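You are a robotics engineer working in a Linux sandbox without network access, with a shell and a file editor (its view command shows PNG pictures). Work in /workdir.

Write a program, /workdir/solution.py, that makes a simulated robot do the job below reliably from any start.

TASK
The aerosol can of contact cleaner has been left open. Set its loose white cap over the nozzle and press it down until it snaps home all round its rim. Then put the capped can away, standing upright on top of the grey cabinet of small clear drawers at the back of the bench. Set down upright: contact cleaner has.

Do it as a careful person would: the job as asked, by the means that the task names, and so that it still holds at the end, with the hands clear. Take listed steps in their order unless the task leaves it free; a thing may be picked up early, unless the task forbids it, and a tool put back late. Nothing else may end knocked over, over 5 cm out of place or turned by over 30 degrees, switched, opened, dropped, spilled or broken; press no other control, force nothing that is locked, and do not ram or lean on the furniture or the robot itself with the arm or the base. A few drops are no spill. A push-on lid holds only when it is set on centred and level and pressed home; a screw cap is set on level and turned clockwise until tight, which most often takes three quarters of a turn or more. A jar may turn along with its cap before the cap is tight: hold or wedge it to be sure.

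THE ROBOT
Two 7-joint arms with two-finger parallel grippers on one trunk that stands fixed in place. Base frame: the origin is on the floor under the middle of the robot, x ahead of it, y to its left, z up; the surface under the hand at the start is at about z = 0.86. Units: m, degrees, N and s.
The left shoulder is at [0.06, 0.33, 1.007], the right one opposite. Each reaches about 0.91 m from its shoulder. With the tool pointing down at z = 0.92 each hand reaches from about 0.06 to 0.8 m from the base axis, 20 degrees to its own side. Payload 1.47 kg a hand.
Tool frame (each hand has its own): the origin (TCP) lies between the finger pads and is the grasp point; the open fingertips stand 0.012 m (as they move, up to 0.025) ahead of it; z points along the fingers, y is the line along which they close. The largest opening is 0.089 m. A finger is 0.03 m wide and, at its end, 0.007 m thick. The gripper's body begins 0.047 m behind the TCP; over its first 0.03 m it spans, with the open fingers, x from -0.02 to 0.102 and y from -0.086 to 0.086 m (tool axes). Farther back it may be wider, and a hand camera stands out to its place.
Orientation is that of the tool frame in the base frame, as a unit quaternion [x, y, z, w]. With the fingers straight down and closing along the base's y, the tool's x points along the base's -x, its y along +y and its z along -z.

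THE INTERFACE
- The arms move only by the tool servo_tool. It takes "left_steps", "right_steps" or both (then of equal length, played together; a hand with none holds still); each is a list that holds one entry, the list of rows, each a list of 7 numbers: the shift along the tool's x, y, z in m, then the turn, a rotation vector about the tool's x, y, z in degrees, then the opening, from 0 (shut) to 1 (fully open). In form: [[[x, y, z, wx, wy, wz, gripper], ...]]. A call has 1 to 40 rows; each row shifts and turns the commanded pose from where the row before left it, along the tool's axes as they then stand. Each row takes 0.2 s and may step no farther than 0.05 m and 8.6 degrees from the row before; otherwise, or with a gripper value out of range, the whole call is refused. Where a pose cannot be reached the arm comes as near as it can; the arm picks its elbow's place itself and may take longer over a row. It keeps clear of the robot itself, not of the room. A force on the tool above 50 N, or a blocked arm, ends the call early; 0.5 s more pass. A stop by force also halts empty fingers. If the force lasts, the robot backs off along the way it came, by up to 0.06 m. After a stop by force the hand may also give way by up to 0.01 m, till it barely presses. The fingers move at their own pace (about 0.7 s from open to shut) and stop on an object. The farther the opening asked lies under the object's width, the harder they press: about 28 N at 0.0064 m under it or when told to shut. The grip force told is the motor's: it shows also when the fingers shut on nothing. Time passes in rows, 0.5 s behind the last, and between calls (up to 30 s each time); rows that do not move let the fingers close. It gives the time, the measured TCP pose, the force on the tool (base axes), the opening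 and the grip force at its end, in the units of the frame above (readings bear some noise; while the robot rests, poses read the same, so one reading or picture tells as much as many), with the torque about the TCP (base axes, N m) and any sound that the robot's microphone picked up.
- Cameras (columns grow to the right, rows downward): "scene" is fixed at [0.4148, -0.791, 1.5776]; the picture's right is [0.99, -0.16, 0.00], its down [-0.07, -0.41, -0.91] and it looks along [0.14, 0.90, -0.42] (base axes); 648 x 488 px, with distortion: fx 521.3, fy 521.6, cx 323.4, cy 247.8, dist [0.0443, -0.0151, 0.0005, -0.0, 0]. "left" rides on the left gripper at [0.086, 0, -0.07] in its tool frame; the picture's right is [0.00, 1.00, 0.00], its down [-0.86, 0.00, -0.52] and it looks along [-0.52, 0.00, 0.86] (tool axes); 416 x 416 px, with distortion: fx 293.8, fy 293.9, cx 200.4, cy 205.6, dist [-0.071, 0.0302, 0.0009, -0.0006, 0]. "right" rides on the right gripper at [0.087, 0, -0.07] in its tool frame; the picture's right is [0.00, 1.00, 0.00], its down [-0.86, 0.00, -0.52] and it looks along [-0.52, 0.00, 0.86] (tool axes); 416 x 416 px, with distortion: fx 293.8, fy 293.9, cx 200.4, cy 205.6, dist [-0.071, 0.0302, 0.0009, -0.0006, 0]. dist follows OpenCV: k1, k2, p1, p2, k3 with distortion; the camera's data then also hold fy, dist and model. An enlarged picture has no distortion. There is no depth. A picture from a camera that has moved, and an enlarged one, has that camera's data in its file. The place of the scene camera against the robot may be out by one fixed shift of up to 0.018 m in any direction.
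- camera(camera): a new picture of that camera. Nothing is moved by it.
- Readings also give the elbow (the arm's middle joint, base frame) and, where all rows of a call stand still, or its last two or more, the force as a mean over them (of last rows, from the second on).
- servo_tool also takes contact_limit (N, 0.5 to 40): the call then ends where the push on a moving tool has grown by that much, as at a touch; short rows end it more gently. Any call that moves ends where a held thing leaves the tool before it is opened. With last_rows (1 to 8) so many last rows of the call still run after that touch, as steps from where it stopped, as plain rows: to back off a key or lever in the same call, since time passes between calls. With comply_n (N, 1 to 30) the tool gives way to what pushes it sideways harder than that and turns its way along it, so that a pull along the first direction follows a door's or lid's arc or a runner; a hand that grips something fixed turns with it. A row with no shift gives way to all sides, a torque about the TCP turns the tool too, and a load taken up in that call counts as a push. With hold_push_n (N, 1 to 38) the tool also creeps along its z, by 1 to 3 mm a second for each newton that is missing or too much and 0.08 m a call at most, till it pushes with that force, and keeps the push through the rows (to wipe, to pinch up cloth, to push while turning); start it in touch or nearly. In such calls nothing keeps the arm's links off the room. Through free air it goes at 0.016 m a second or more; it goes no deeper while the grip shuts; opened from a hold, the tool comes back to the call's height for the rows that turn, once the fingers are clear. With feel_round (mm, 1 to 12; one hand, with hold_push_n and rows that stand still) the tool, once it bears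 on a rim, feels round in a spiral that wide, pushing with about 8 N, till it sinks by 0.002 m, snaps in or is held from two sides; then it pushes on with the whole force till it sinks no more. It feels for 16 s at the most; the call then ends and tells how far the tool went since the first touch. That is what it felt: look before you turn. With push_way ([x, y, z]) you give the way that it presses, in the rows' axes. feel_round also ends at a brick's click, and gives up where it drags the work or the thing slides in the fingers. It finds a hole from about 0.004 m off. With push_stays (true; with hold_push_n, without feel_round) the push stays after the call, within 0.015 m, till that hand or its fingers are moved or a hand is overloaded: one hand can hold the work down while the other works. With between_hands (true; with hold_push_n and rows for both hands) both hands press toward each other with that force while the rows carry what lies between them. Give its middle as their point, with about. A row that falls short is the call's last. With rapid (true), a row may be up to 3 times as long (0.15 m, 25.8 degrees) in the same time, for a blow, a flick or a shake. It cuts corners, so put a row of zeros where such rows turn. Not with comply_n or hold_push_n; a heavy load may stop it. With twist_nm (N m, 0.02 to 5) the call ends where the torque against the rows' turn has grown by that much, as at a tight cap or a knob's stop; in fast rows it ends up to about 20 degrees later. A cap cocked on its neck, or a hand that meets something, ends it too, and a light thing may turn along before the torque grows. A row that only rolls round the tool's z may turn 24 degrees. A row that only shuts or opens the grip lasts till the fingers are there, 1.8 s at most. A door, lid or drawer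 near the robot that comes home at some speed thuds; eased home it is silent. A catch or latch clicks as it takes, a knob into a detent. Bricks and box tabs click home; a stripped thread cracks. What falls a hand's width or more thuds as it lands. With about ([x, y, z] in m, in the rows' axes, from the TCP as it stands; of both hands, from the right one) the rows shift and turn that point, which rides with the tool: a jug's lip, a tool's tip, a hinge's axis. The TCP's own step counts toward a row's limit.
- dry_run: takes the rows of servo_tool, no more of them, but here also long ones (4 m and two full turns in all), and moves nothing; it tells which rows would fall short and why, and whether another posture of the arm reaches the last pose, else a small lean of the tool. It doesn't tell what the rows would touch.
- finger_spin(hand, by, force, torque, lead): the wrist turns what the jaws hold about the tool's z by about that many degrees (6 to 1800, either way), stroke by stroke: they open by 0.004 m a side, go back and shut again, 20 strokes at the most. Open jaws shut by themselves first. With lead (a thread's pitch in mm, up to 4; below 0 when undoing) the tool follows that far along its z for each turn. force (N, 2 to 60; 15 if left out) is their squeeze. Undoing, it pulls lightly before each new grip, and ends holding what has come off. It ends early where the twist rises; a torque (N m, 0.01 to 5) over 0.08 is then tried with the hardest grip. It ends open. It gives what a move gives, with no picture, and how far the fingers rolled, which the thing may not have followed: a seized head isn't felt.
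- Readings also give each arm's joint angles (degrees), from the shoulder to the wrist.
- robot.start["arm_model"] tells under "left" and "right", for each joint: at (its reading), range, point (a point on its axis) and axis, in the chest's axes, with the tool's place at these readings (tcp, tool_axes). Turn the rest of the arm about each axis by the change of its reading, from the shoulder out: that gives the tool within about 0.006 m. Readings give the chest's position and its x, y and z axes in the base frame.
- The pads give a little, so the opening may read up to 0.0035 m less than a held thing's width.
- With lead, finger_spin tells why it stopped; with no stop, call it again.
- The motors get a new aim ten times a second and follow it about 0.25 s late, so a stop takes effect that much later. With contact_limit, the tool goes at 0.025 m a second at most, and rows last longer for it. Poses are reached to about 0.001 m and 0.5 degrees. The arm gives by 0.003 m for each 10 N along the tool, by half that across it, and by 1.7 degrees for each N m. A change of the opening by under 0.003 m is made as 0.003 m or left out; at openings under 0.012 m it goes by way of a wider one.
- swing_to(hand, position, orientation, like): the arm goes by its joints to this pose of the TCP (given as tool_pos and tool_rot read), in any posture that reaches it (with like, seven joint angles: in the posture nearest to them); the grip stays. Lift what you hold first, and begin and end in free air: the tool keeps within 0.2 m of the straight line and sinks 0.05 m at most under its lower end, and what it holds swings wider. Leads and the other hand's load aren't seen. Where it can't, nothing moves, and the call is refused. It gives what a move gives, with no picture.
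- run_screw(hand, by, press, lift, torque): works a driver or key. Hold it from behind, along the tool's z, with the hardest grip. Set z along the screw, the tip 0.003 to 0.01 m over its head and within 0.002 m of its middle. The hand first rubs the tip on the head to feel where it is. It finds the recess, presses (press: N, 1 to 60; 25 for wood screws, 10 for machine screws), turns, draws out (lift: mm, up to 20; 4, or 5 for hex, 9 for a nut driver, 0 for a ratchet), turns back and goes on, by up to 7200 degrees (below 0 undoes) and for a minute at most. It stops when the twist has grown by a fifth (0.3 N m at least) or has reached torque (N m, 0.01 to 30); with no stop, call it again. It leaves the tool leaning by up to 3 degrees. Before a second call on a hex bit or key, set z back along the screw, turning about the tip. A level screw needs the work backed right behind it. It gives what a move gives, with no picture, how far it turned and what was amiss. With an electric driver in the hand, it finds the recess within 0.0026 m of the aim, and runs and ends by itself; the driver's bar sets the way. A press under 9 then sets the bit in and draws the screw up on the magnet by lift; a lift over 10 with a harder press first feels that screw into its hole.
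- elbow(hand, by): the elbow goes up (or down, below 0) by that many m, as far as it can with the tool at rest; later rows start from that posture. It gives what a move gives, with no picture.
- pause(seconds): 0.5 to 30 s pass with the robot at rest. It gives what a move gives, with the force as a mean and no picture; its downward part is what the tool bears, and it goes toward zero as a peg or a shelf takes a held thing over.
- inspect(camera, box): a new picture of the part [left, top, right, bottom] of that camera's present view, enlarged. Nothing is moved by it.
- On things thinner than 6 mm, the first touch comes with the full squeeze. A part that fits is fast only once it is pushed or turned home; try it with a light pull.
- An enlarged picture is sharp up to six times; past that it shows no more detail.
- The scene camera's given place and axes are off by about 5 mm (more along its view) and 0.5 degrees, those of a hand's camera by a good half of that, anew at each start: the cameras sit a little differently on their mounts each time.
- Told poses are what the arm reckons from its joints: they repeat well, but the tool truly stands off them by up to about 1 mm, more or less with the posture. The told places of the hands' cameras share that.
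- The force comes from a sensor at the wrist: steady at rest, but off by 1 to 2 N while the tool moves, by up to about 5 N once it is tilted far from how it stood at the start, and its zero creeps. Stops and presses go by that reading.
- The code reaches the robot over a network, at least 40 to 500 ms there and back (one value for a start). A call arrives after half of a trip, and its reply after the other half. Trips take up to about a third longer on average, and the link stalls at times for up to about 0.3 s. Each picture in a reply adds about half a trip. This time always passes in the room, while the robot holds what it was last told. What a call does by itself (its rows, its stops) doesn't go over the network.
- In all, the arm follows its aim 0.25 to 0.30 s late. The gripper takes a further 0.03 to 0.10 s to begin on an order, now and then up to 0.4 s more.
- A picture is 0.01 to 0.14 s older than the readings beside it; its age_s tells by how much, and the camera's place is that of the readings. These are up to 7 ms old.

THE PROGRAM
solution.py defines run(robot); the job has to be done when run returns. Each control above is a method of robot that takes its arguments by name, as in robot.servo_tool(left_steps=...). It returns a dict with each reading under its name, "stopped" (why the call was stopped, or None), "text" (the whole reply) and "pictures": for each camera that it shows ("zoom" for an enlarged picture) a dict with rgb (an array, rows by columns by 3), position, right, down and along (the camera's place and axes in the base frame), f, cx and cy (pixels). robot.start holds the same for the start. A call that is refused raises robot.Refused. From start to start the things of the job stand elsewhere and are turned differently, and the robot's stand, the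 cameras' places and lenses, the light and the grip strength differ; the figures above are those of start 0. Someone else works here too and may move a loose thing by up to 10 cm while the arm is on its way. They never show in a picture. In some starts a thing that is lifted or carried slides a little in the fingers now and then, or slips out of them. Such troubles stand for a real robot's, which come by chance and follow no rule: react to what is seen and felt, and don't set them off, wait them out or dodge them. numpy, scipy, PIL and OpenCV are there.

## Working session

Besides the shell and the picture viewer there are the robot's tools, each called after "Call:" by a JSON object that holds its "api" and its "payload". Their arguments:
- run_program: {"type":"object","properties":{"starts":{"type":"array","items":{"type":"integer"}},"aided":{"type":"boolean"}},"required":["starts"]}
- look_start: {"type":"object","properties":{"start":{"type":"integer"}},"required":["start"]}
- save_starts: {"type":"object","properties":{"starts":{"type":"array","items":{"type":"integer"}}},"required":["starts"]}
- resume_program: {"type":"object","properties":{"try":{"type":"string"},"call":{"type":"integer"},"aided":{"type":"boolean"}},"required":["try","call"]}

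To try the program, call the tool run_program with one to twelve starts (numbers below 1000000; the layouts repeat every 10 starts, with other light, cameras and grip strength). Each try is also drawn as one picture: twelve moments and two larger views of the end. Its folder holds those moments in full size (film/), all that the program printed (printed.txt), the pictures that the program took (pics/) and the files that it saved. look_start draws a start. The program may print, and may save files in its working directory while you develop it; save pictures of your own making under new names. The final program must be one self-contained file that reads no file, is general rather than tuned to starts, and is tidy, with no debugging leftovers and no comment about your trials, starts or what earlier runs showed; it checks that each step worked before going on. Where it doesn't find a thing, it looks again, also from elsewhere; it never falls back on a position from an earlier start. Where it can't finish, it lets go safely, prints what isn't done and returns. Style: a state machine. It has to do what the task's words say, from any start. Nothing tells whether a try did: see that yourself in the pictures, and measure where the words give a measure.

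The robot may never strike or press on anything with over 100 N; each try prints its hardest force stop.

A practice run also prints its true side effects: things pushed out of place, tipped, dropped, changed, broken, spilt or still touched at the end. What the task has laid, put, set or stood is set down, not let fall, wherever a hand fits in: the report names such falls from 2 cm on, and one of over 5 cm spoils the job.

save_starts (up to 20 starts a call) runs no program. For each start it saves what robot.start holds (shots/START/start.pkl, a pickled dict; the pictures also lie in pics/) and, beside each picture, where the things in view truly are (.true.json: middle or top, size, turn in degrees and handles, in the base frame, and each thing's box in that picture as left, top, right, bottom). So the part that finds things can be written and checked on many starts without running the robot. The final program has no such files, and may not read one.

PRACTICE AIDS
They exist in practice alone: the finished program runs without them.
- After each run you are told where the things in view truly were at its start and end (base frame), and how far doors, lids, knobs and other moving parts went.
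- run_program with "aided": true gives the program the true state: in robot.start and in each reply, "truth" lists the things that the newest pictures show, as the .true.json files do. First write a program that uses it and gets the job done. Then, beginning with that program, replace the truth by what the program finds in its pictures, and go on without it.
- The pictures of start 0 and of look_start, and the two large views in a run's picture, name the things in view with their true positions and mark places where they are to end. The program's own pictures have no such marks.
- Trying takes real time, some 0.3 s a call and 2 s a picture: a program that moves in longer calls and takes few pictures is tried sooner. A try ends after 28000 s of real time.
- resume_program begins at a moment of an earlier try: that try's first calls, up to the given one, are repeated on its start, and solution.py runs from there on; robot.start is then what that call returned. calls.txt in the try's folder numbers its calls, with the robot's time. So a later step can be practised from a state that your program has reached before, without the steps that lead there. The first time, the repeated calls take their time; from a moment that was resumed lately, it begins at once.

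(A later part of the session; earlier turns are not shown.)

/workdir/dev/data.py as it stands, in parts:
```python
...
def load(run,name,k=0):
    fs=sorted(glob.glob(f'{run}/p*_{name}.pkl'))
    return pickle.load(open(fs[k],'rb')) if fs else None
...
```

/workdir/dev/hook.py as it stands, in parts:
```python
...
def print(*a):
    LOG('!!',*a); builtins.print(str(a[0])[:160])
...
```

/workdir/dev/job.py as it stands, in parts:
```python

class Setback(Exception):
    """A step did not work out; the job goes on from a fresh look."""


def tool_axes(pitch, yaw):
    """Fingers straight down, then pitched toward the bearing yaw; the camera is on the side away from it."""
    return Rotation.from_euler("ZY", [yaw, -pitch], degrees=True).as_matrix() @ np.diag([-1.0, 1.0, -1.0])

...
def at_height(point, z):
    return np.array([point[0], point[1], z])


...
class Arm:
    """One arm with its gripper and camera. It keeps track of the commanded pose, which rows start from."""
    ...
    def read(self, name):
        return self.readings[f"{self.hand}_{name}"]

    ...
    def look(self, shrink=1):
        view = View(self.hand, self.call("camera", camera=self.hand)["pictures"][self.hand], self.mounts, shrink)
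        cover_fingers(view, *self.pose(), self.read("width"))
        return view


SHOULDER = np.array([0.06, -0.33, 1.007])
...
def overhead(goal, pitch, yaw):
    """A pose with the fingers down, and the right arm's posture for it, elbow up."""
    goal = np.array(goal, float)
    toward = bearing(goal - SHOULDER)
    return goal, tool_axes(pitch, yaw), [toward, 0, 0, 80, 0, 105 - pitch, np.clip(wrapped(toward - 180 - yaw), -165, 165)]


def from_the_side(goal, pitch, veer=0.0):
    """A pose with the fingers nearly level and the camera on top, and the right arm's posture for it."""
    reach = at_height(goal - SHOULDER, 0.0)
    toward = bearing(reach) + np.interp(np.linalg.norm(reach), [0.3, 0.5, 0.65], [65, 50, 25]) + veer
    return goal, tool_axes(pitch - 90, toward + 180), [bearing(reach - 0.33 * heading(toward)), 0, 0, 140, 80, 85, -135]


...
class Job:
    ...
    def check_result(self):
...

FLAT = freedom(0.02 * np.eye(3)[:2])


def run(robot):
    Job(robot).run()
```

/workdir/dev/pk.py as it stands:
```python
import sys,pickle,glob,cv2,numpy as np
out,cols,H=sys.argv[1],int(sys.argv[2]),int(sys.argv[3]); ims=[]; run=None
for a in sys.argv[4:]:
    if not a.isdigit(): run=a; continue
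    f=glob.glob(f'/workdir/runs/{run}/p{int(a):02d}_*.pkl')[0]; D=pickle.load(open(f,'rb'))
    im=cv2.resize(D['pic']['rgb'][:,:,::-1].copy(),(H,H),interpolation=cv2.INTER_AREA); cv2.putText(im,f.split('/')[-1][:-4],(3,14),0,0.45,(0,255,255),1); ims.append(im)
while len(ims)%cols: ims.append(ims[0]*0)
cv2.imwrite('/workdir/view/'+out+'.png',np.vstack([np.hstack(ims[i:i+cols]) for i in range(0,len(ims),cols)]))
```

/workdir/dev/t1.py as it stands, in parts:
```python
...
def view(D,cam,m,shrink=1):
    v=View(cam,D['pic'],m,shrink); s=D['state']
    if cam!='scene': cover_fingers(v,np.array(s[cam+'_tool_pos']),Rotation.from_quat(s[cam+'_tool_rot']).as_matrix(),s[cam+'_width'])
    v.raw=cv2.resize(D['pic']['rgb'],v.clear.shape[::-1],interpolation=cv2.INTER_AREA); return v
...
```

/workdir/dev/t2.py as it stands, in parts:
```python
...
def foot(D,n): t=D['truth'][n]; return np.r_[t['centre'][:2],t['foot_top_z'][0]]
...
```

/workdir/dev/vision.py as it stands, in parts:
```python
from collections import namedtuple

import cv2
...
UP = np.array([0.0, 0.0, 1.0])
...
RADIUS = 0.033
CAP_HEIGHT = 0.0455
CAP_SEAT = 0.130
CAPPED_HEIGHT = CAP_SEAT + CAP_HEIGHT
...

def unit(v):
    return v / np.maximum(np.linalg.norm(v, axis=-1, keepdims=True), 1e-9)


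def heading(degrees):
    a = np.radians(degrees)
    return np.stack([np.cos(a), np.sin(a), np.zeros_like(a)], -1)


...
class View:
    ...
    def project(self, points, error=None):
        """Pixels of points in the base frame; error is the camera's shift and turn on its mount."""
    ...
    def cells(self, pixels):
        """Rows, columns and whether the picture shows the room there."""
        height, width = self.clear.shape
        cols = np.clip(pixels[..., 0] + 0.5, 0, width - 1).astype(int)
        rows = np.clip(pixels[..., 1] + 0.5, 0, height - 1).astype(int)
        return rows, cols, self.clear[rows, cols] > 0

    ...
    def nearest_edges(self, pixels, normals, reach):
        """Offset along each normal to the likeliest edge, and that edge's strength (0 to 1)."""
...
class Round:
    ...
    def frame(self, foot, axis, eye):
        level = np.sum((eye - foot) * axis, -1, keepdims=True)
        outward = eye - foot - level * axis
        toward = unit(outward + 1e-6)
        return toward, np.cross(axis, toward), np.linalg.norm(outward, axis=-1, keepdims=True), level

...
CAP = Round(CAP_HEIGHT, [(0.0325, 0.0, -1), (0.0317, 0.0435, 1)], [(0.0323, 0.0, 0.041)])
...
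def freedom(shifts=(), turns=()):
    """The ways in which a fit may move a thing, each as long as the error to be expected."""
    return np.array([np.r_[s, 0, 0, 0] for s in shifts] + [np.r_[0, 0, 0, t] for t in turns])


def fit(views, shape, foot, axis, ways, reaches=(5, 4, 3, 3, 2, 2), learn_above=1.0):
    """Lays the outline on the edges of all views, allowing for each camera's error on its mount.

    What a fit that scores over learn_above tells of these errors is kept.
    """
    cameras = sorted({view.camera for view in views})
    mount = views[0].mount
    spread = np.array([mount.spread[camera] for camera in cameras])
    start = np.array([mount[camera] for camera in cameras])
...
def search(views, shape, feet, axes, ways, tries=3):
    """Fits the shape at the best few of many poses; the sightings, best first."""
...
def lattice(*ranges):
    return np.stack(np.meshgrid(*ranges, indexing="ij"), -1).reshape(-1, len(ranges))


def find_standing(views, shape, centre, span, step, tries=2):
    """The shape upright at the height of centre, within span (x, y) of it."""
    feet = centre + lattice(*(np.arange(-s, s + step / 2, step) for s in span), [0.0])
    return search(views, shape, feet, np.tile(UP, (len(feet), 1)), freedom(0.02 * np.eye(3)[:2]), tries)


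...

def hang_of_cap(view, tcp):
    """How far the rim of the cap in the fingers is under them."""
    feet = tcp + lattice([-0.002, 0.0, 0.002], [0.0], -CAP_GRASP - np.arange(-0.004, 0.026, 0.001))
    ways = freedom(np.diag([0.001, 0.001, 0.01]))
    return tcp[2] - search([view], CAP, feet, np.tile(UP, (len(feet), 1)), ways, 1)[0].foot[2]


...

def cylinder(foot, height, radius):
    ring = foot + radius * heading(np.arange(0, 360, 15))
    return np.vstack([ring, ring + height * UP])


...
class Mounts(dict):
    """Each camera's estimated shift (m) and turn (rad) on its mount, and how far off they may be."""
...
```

View /workdir/view/a.png

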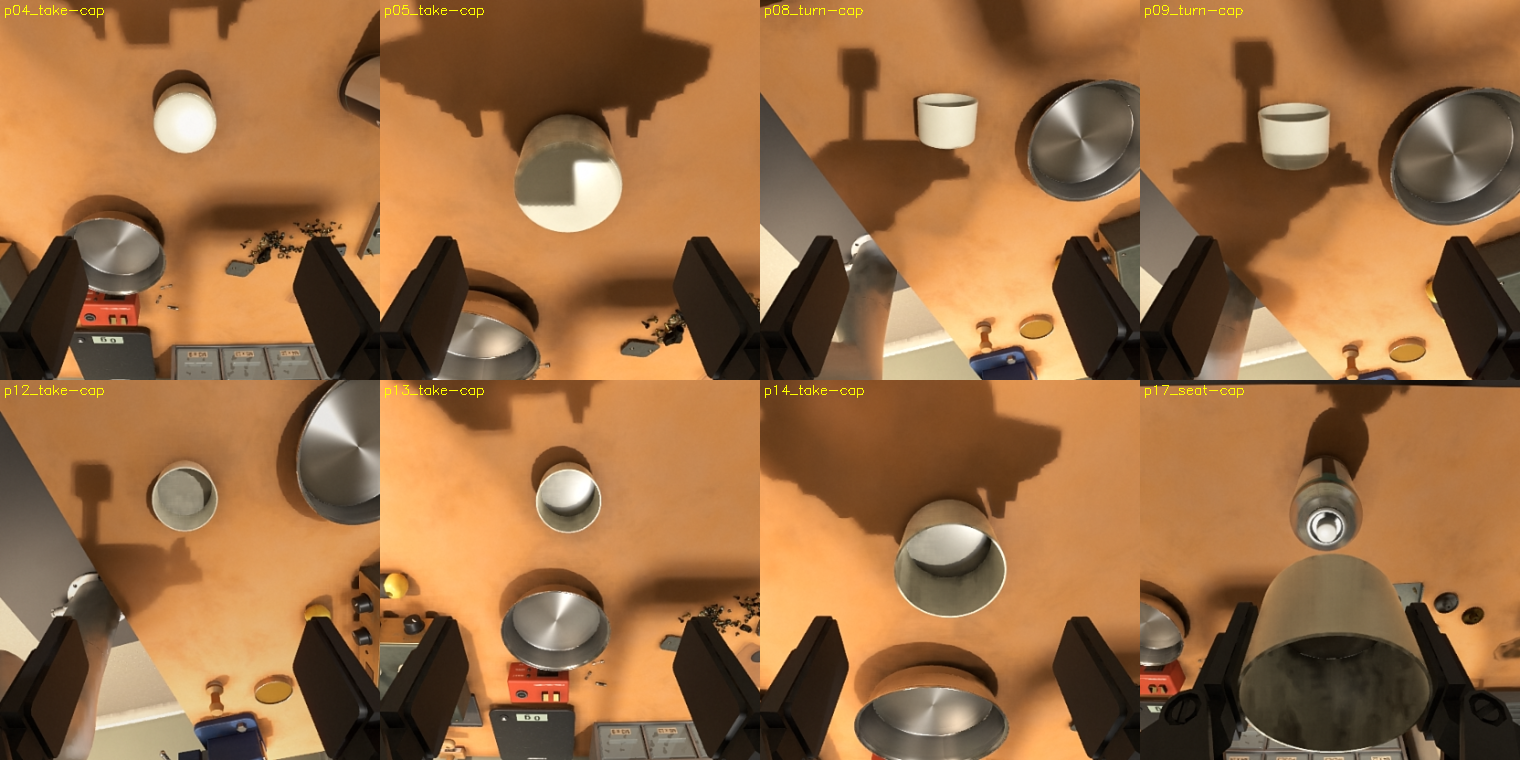

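View /workdir/start0/pics/000_scene.png

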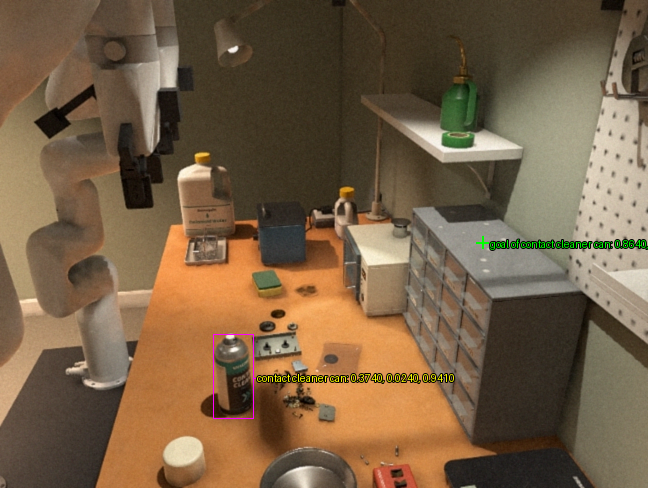

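```bash
cd /workdir/dev; python pk.py a 4 380 012_start30 1 2 15 16 17 18 19 12
```

```text
(no output)
```

View /workdir/view/a.png

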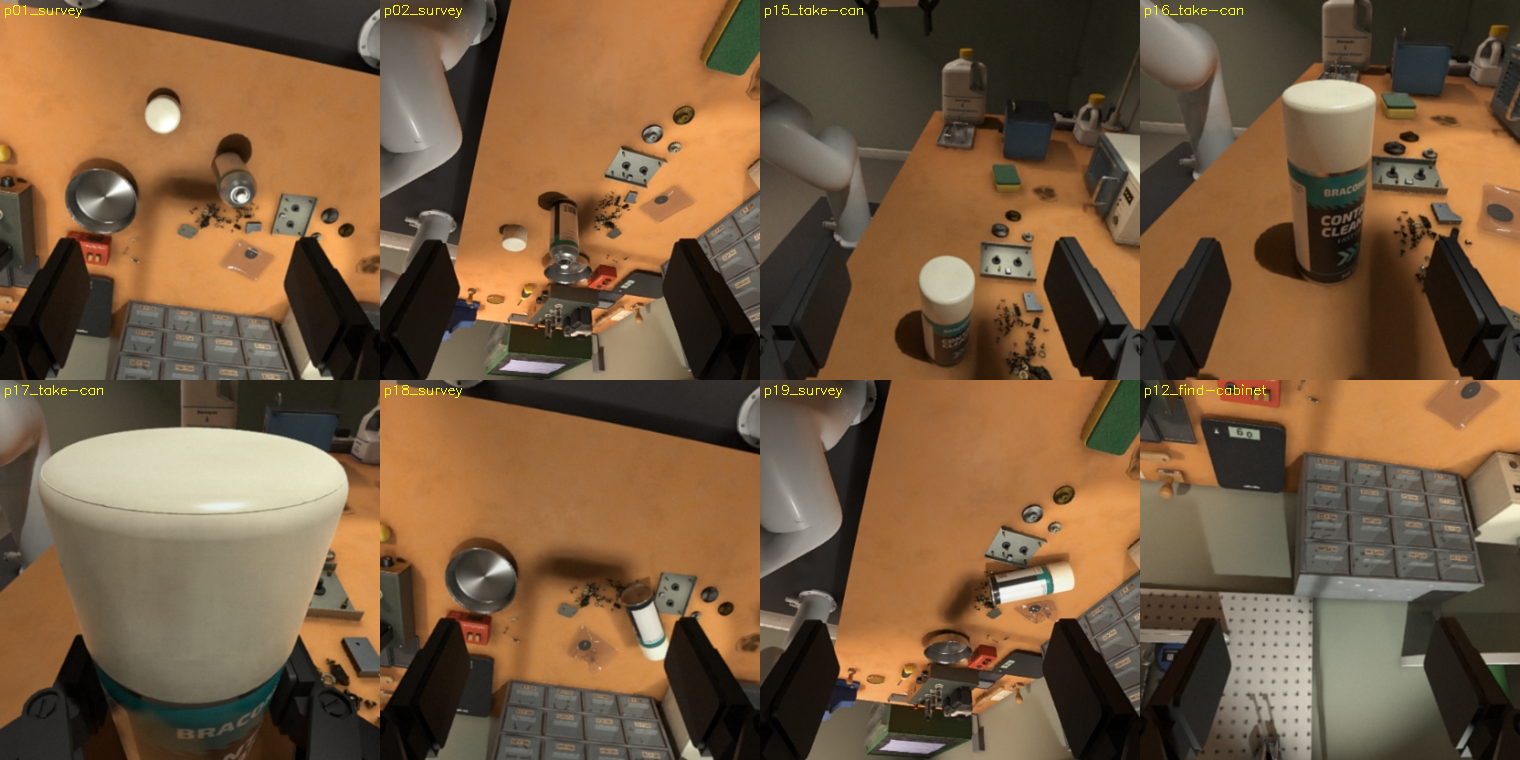

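```bash
cd /workdir/dev; cat > k6.py <<'E'
import pickle,numpy as np,kin
exec(open('vision.py').read()+open('job.py').read())
st=pickle.load(open('../shots/0/start.pkl','rb')); A=kin.Arm(st,'right'); L=kin.Arm(st,'left')
for z in (0.89,1.0,1.06,1.1,1.14,1.2,1.3):
    o=[]
    for pitch in (0,-15,30):
        best=0
        for d in np.arange(0.3,0.9,0.01):
            g=at_height(SHOULDER+d*heading(55.),z); p,R,q=overhead(g,pitch,55)
            if A.ik(p,R,q) is None: break
            best=d
        o.append(round(best,2))
    print(z,o)
for d in (0.2,0.25,0.3,0.4,0.5,0.6,0.7,0.8):
  for b in (0,30,60,80):
    g=at_height(SHOULDER+d*heading(float(b)),0.955); p,R,q=from_the_side(g,5); r=A.ik(p,R,q)
    M=np.diag([1,-1,1.]); rl=L.ik(M@p,M@R@M,q)
    print(d,b,g[:2].round(2),None if r is None else r.round(),None if rl is None else rl.round())
E
python k6.py
```

```text
0.89 [np.float64(0.3), 0, 0]
1.0 [np.float64(0.32), 0, np.float64(0.47)]
1.06 [np.float64(0.32), 0, np.float64(0.47)]
1.1 [np.float64(0.32), 0, np.float64(0.46)]
1.14 [np.float64(0.32), 0, np.float64(0.45)]
1.2 [np.float64(0.3), 0, np.float64(0.44)]
1.3 [0, 0, np.float64(0.39)]
0.2 0 [ 0.26 -0.33] [ -75.  -14.    4.  164.   47.  107. -159.] [ -74.  -14.    4.  164.   47.  107. -159.]
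0.2 30 [ 0.23 -0.23] [ -45.  -14.    4.  164.   47.  107. -159.] [ -44.  -14.    4.  164.   47.  107. -159.]
0.2 60 [ 0.16 -0.16] [ -15.  -14.    4.  164.   47.  107. -159.] [ -14.  -14.    4.  164.   47.  107. -159.]
0.2 80 [ 0.09 -0.13] [   5.  -14.    4.  164.   47.  107. -159.] [   6.  -14.    4.  164.   47.  107. -159.]
0.25 0 [ 0.31 -0.33] [ -65.  -10.    5.  160.   57.  102. -156.] [ -65.  -10.    5.  160.   57.  102. -156.]
0.25 30 [ 0.28 -0.2 ] [ -35.  -10.    5.  160.   57.  103. -156.] [ -35.  -10.    5.  160.   57.  102. -156.]
0.25 60 [ 0.19 -0.11] [  -5.  -10.    5.  160.   57.  103. -156.] [  -5.  -10.    5.  160.   57.  102. -156.]
0.25 80 [ 0.1  -0.08] [  15.  -10.    5.  160.   57.  103. -156.] [  15.  -10.    5.  160.   57.  102. -156.]
0.3 0 [ 0.36 -0.33] [ -56.   -5.    6.  155.   65.   98. -153.] [ -56.   -5.    6.  155.   65.   98. -153.]
0.3 30 [ 0.32 -0.18] [ -26.   -5.    6.  155.   65.   98. -153.] [ -26.   -5.    6.  155.   65.   98. -153.]
0.3 60 [ 0.21 -0.07] [   3.   -5.    6.  155.   65.   98. -153.] [   4.   -5.    6.  155.   65.   98. -153.]
0.3 80 [ 0.11 -0.03] [  23.   -5.    6.  155.   65.   98. -153.] [  24.   -5.    6.  155.   65.   98. -153.]
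0.4 0 [ 0.46 -0.33] [ -44.    2.    7.  148.   83.   88. -150.] [ -44.    2.    7.  148.   83.   88. -150.]
0.4 30 [ 0.41 -0.13] [ -14.    2.    7.  148.   83.   88. -150.] [ -14.    2.    7.  148.   83.   88. -150.]
0.4 60 [0.26 0.02] [  16.    2.    7.  148.   83.   88. -150.] [  16.    2.    7.  148.   83.   88. -150.]
0.4 80 [0.13 0.06] [  36.    2.    7.  148.   83.   88. -150.] [  36.    2.    7.  148.   83.   88. -150.]
0.5 0 [ 0.56 -0.33] [ -34.   10.    7.  137.   98.   77. -148.] [ -34.   10.    8.  137.   98.   77. -148.]
0.5 30 [ 0.49 -0.08] [  -4.   10.    7.  137.   98.   78. -148.] [  -4.   10.    8.  137.   98.   77. -148.]
0.5 60 [0.31 0.1 ] [  26.   10.    7.  137.   98.   78. -148.] [  26.   10.    7.  137.   98.   77. -148.]
0.5 80 [0.15 0.16] [  46.   10.    7.  137.   98.   78. -148.] [  46.   10.    7.  137.   98.   77. -148.]
0.6 0 [ 0.66 -0.33] [ -22.   16.    7.  129.  123.   61. -151.] [ -22.   16.    7.  128.  123.   61. -152.]
0.6 30 [ 0.58 -0.03] [   8.   16.    7.  129.  123.   61. -151.] [   8.   16.    7.  128.  123.   61. -152.]
0.6 60 [0.36 0.19] [  38.   16.    7.  129.  123.   61. -151.] [  38.   16.    7.  128.  123.   61. -152.]
0.6 80 [0.16 0.26] [  58.   16.    7.  129.  123.   61. -151.] [  58.   16.    7.  128.  123.   61. -152.]
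0.7 0 [ 0.76 -0.33] [ -12.   28.    4.  109.  135.   50. -153.] [ -12.   28.    4.  109.  135.   50. -153.]
0.7 30 [0.67 0.02] [  18.   28.    4.  109.  135.   50. -153.] [  18.   28.    4.  109.  135.   50. -153.]
0.7 60 [0.41 0.28] [  48.   28.    4.  109.  135.   50. -153.] [  48.   28.    4.  109.  135.   50. -153.]
0.7 80 [0.18 0.36] [  68.   28.    4.  109.  135.   50. -153.] [  68.   28.    4.  109.  135.   50. -153.]
0.8 0 [ 0.86 -0.33] [  -7.   45.    2.   82.  130.   42. -143.] [  -7.   45.    2.   82.  130.   42. -143.]
0.8 30 [0.75 0.07] [  23.   45.    2.   82.  130.   42. -143.] [  23.   45.    2.   82.  130.   42. -143.]
0.8 60 [0.46 0.36] [  53.   45.    2.   82.  130.   42. -143.] [  53.   45.    2.   82.  130.   42. -143.]
0.8 80 [0.2  0.46] [  73.   45.    2.   82.  130.   42. -143.] [  73.   45.    2.   82.  130.   42. -143.]
```

```bash
cd /workdir/dev; cat > k6.py <<'E'
import pickle,numpy as np,kin
exec(open('vision.py').read()+open('job.py').read())
st=pickle.load(open('../shots/0/start.pkl','rb')); A=kin.Arm(st,'right'); L=kin.Arm(st,'left')
for z in (0.89,1.0,1.06,1.1,1.14,1.2,1.3):
    o=[]
    for pitch,yaw in ((0,0),(0,-125),(-15,20),(30,-125),(30,-35),(30,20)):
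        ok=[]
        for d in np.arange(0.1,0.9,0.02):
            g=at_height(SHOULDER+d*heading(55.),z); p,R,q=overhead(g,pitch,yaw)
            if A.ik(p,R,q) is not None: ok.append(d)
        o.append(f'{pitch},{yaw}: {min(ok):.2f}-{max(ok):.2f}' if ok else '-')
    print(z,*o,sep=' | ')
E
python k6.py
```

```text
0.89 | 0,0: 0.16-0.70 | 0,-125: 0.16-0.70 | -15,20: 0.10-0.64 | 30,-125: 0.10-0.56 | 30,-35: 0.10-0.70 | 30,20: 0.30-0.80
1.0 | 0,0: 0.10-0.66 | 0,-125: 0.10-0.66 | -15,20: 0.10-0.62 | 30,-125: 0.10-0.54 | 30,-35: 0.10-0.66 | 30,20: 0.12-0.78
1.06 | 0,0: 0.10-0.64 | 0,-125: 0.10-0.64 | -15,20: 0.10-0.58 | 30,-125: 0.10-0.50 | 30,-35: 0.10-0.64 | 30,20: 0.10-0.76
1.1 | 0,0: 0.10-0.62 | 0,-125: 0.10-0.62 | -15,20: 0.10-0.56 | 30,-125: 0.10-0.48 | 30,-35: 0.10-0.62 | 30,20: 0.10-0.74
1.14 | 0,0: 0.10-0.60 | 0,-125: 0.10-0.60 | -15,20: 0.10-0.54 | 30,-125: 0.10-0.46 | 30,-35: 0.10-0.60 | 30,20: 0.10-0.72
1.2 | 0,0: 0.10-0.54 | 0,-125: 0.10-0.54 | -15,20: 0.10-0.48 | 30,-125: 0.10-0.40 | 30,-35: 0.10-0.56 | 30,20: 0.10-0.68
1.3 | 0,0: 0.10-0.42 | 0,-125: 0.10-0.42 | -15,20: 0.10-0.36 | 30,-125: 0.10-0.28 | 30,-35: 0.10-0.46 | 30,20: 0.10-0.60
```

```bash
cd /workdir/dev; cp job.py job_v1.py; cp vision.py vision_v1.py
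python - <<'E'
s=open('vision.py').read()
s=s.replace('''from collections import namedtuple
''','''"""Caps the can of contact cleaner and stands it on the drawer cabinet.

Things are found by laying their outlines on the edges in the hand cameras' pictures. The job is a state machine:
survey, take_cap, seat_cap, press_cap, find_cabinet, take_can, carry_can, check_result. After a setback the hand
is emptied and the bench is surveyed anew; what has fallen over or lies out of place is stood up first.
"""
from collections import Counter, namedtuple
from contextlib import suppress
''')
a=s.index('def hang_of_cap'); b=s.index('def cylinder')
s=s[:a]+'''def find_held_cap(view, tcp, lowest, highest):
    """The upright cap on the fingers' axis, its rim between two heights over the TCP."""
    feet = tcp + lattice([-0.002, 0.0, 0.002], [-0.002, 0.0, 0.002], np.arange(lowest, highest, 0.001))
    return search([view], CAP, feet, np.tile(UP, (len(feet), 1)), freedom(np.diag([0.001, 0.001, 0.01])), 1)[0]


def mouth_evidence(view, cap):
    """How clearly the edge of the inner floor shows through that end of the cap which faces the camera."""
    middle = CAP.middle(cap.foot, cap.axis)
    outward = cap.axis * np.sign((view.eye - middle) @ cap.axis)
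    toward, beside, _, _ = CAP.frame(middle, outward, view.eye)
    angles = np.linspace(0, 2 * np.pi, 72, endpoint=False)[:, None]
    spokes = np.cos(angles) * toward + np.sin(angles) * beside
    floor = middle - (CAP_HEIGHT / 2 - CAP_WALL) * outward + (RADIUS - 2 * CAP_WALL) * spokes
    rays = view.eye - floor
    at_mouth = floor + rays * ((CAP_HEIGHT - CAP_WALL) / (rays @ outward))[:, None]
    pixels = view.project(floor)
    normals = unit((view.project(floor + 0.001 * np.cross(outward, spokes)) - pixels)[:, ::-1] * [1, -1])
    shows = view.cells(pixels)[2] & (np.linalg.norm(at_mouth - middle - CAP_HEIGHT / 2 * outward, axis=1) < 0.026)
    if shows.sum() < 8:
        raise Setback("the cap's end is not in view")
    offsets, strength = view.nearest_edges(pixels[shows], normals[shows], 3)
    return float(np.mean(strength * np.exp(-0.5 * (offsets - np.median(offsets)) ** 2)))


'''+s[b:]
s=s.replace('CAP_SEAT = 0.130','CAP_WALL = 0.0015\nCAP_SEAT = 0.130')
s=s.replace('''

def unit(v):''','''

class Setback(Exception):
    """A step did not work out; the job goes on from a fresh look."""


def unit(v):''')
s=s.replace('''def fit(views,''','''FLAT = freedom(0.02 * np.eye(3)[:2])


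def fit(views,''')
s=s.replace("freedom(0.02 * np.eye(3)[:2]), tries)","FLAT, tries)")
open('vision.py','w').write(s)
E
cat > t7.py <<'E'
from t2 import *
import sys
def ld(run,n): return pickle.load(open(glob.glob(f'/workdir/runs/{run}/p{n:02d}_*.pkl')[0],'rb'))
def V(D):
    m=Mounts(); m.update(D.get('mount',{})); return view(D,D.get('cam','right'),m)
for run in sorted(glob.glob('/workdir/runs/01[12]_*')):
    o=[]
    for f in sorted(glob.glob(run+'/p*take-cap.pkl')):
        D=pickle.load(open(f,'rb')); t=D['truth']['lid']; v=V(D)
        s=find_standing([v],CAP,np.r_[t['centre'][:2],0.86],(.01,.01),.002)[0]
        o.append(f"{t['tilt']}:{mouth_evidence(v,s):.2f}")
    print(run[-11:],*o)
for r in RUNS:
    o=[]
    for n in('capA','capB','capC'):
        D=load(r,n); v=V(D); s=find_standing([v],CAP,foot(D,'lid'),(.01,.01),.002)[0]; o.append(f'{mouth_evidence(v,s):.2f}')
    print(r[-11:],*o)
E
python t7.py
```

```text
011_start30 0:0.02 0:0.11 0:0.07
011_start34 0:0.04 0:0.11 0:0.04 0:0.16 0:0.04 0:0.04 0:0.11 0:0.06 0:0.04 0:0.15 0:0.05 0:0.02 0:0.06 0:0.04 0:0.04 0:0.02 0:0.03 0:0.04 0:0.14 0:0.06 0:0.03 0:0.03 0:0.06 0:0.03 0:0.12 0:0.02 0:0.02 0:0.11 0:0.05 0:0.02 0:0.13 0:0.05 0:0.04 0:0.12 0:0.04 0:0.02 0:0.15 0:0.05 0:0.02 0:0.12 0:0.04 0:0.03 0:0.13 0:0.05 0:0.04
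012_start27 0:0.03 0:0.04 0:0.06 180:0.41 180:0.72 180:0.73 180:0.43 180:0.73 180:0.73 180:0.41 180:0.72 180:0.72 180:0.46 180:0.84 180:0.81 180:0.46 180:0.80 180:0.80 180:0.44 180:0.83 180:0.79
012_start30 0:0.03 0:0.14 0:0.06
012_start32 0:0.02 0:0.04 0:0.03
012_start34 0:0.03 0:0.12 0:0.05
010_start30 0.04 0.10 0.03
010_start31 0.03 0.05 0.06
010_start32 0.04 0.01 0.04
010_start33 0.02 0.05 0.02
010_start34 0.03 0.11 0.04
010_start35 0.03 0.16 0.05
010_start36 0.03 0.05 0.06
010_start37 0.02 0.02 0.05
010_start38 0.03 0.10 0.07
010_start39 0.04 0.05 0.04
010_start40 0.03 0.01 0.05
010_start41 0.02 0.09 0.06
```

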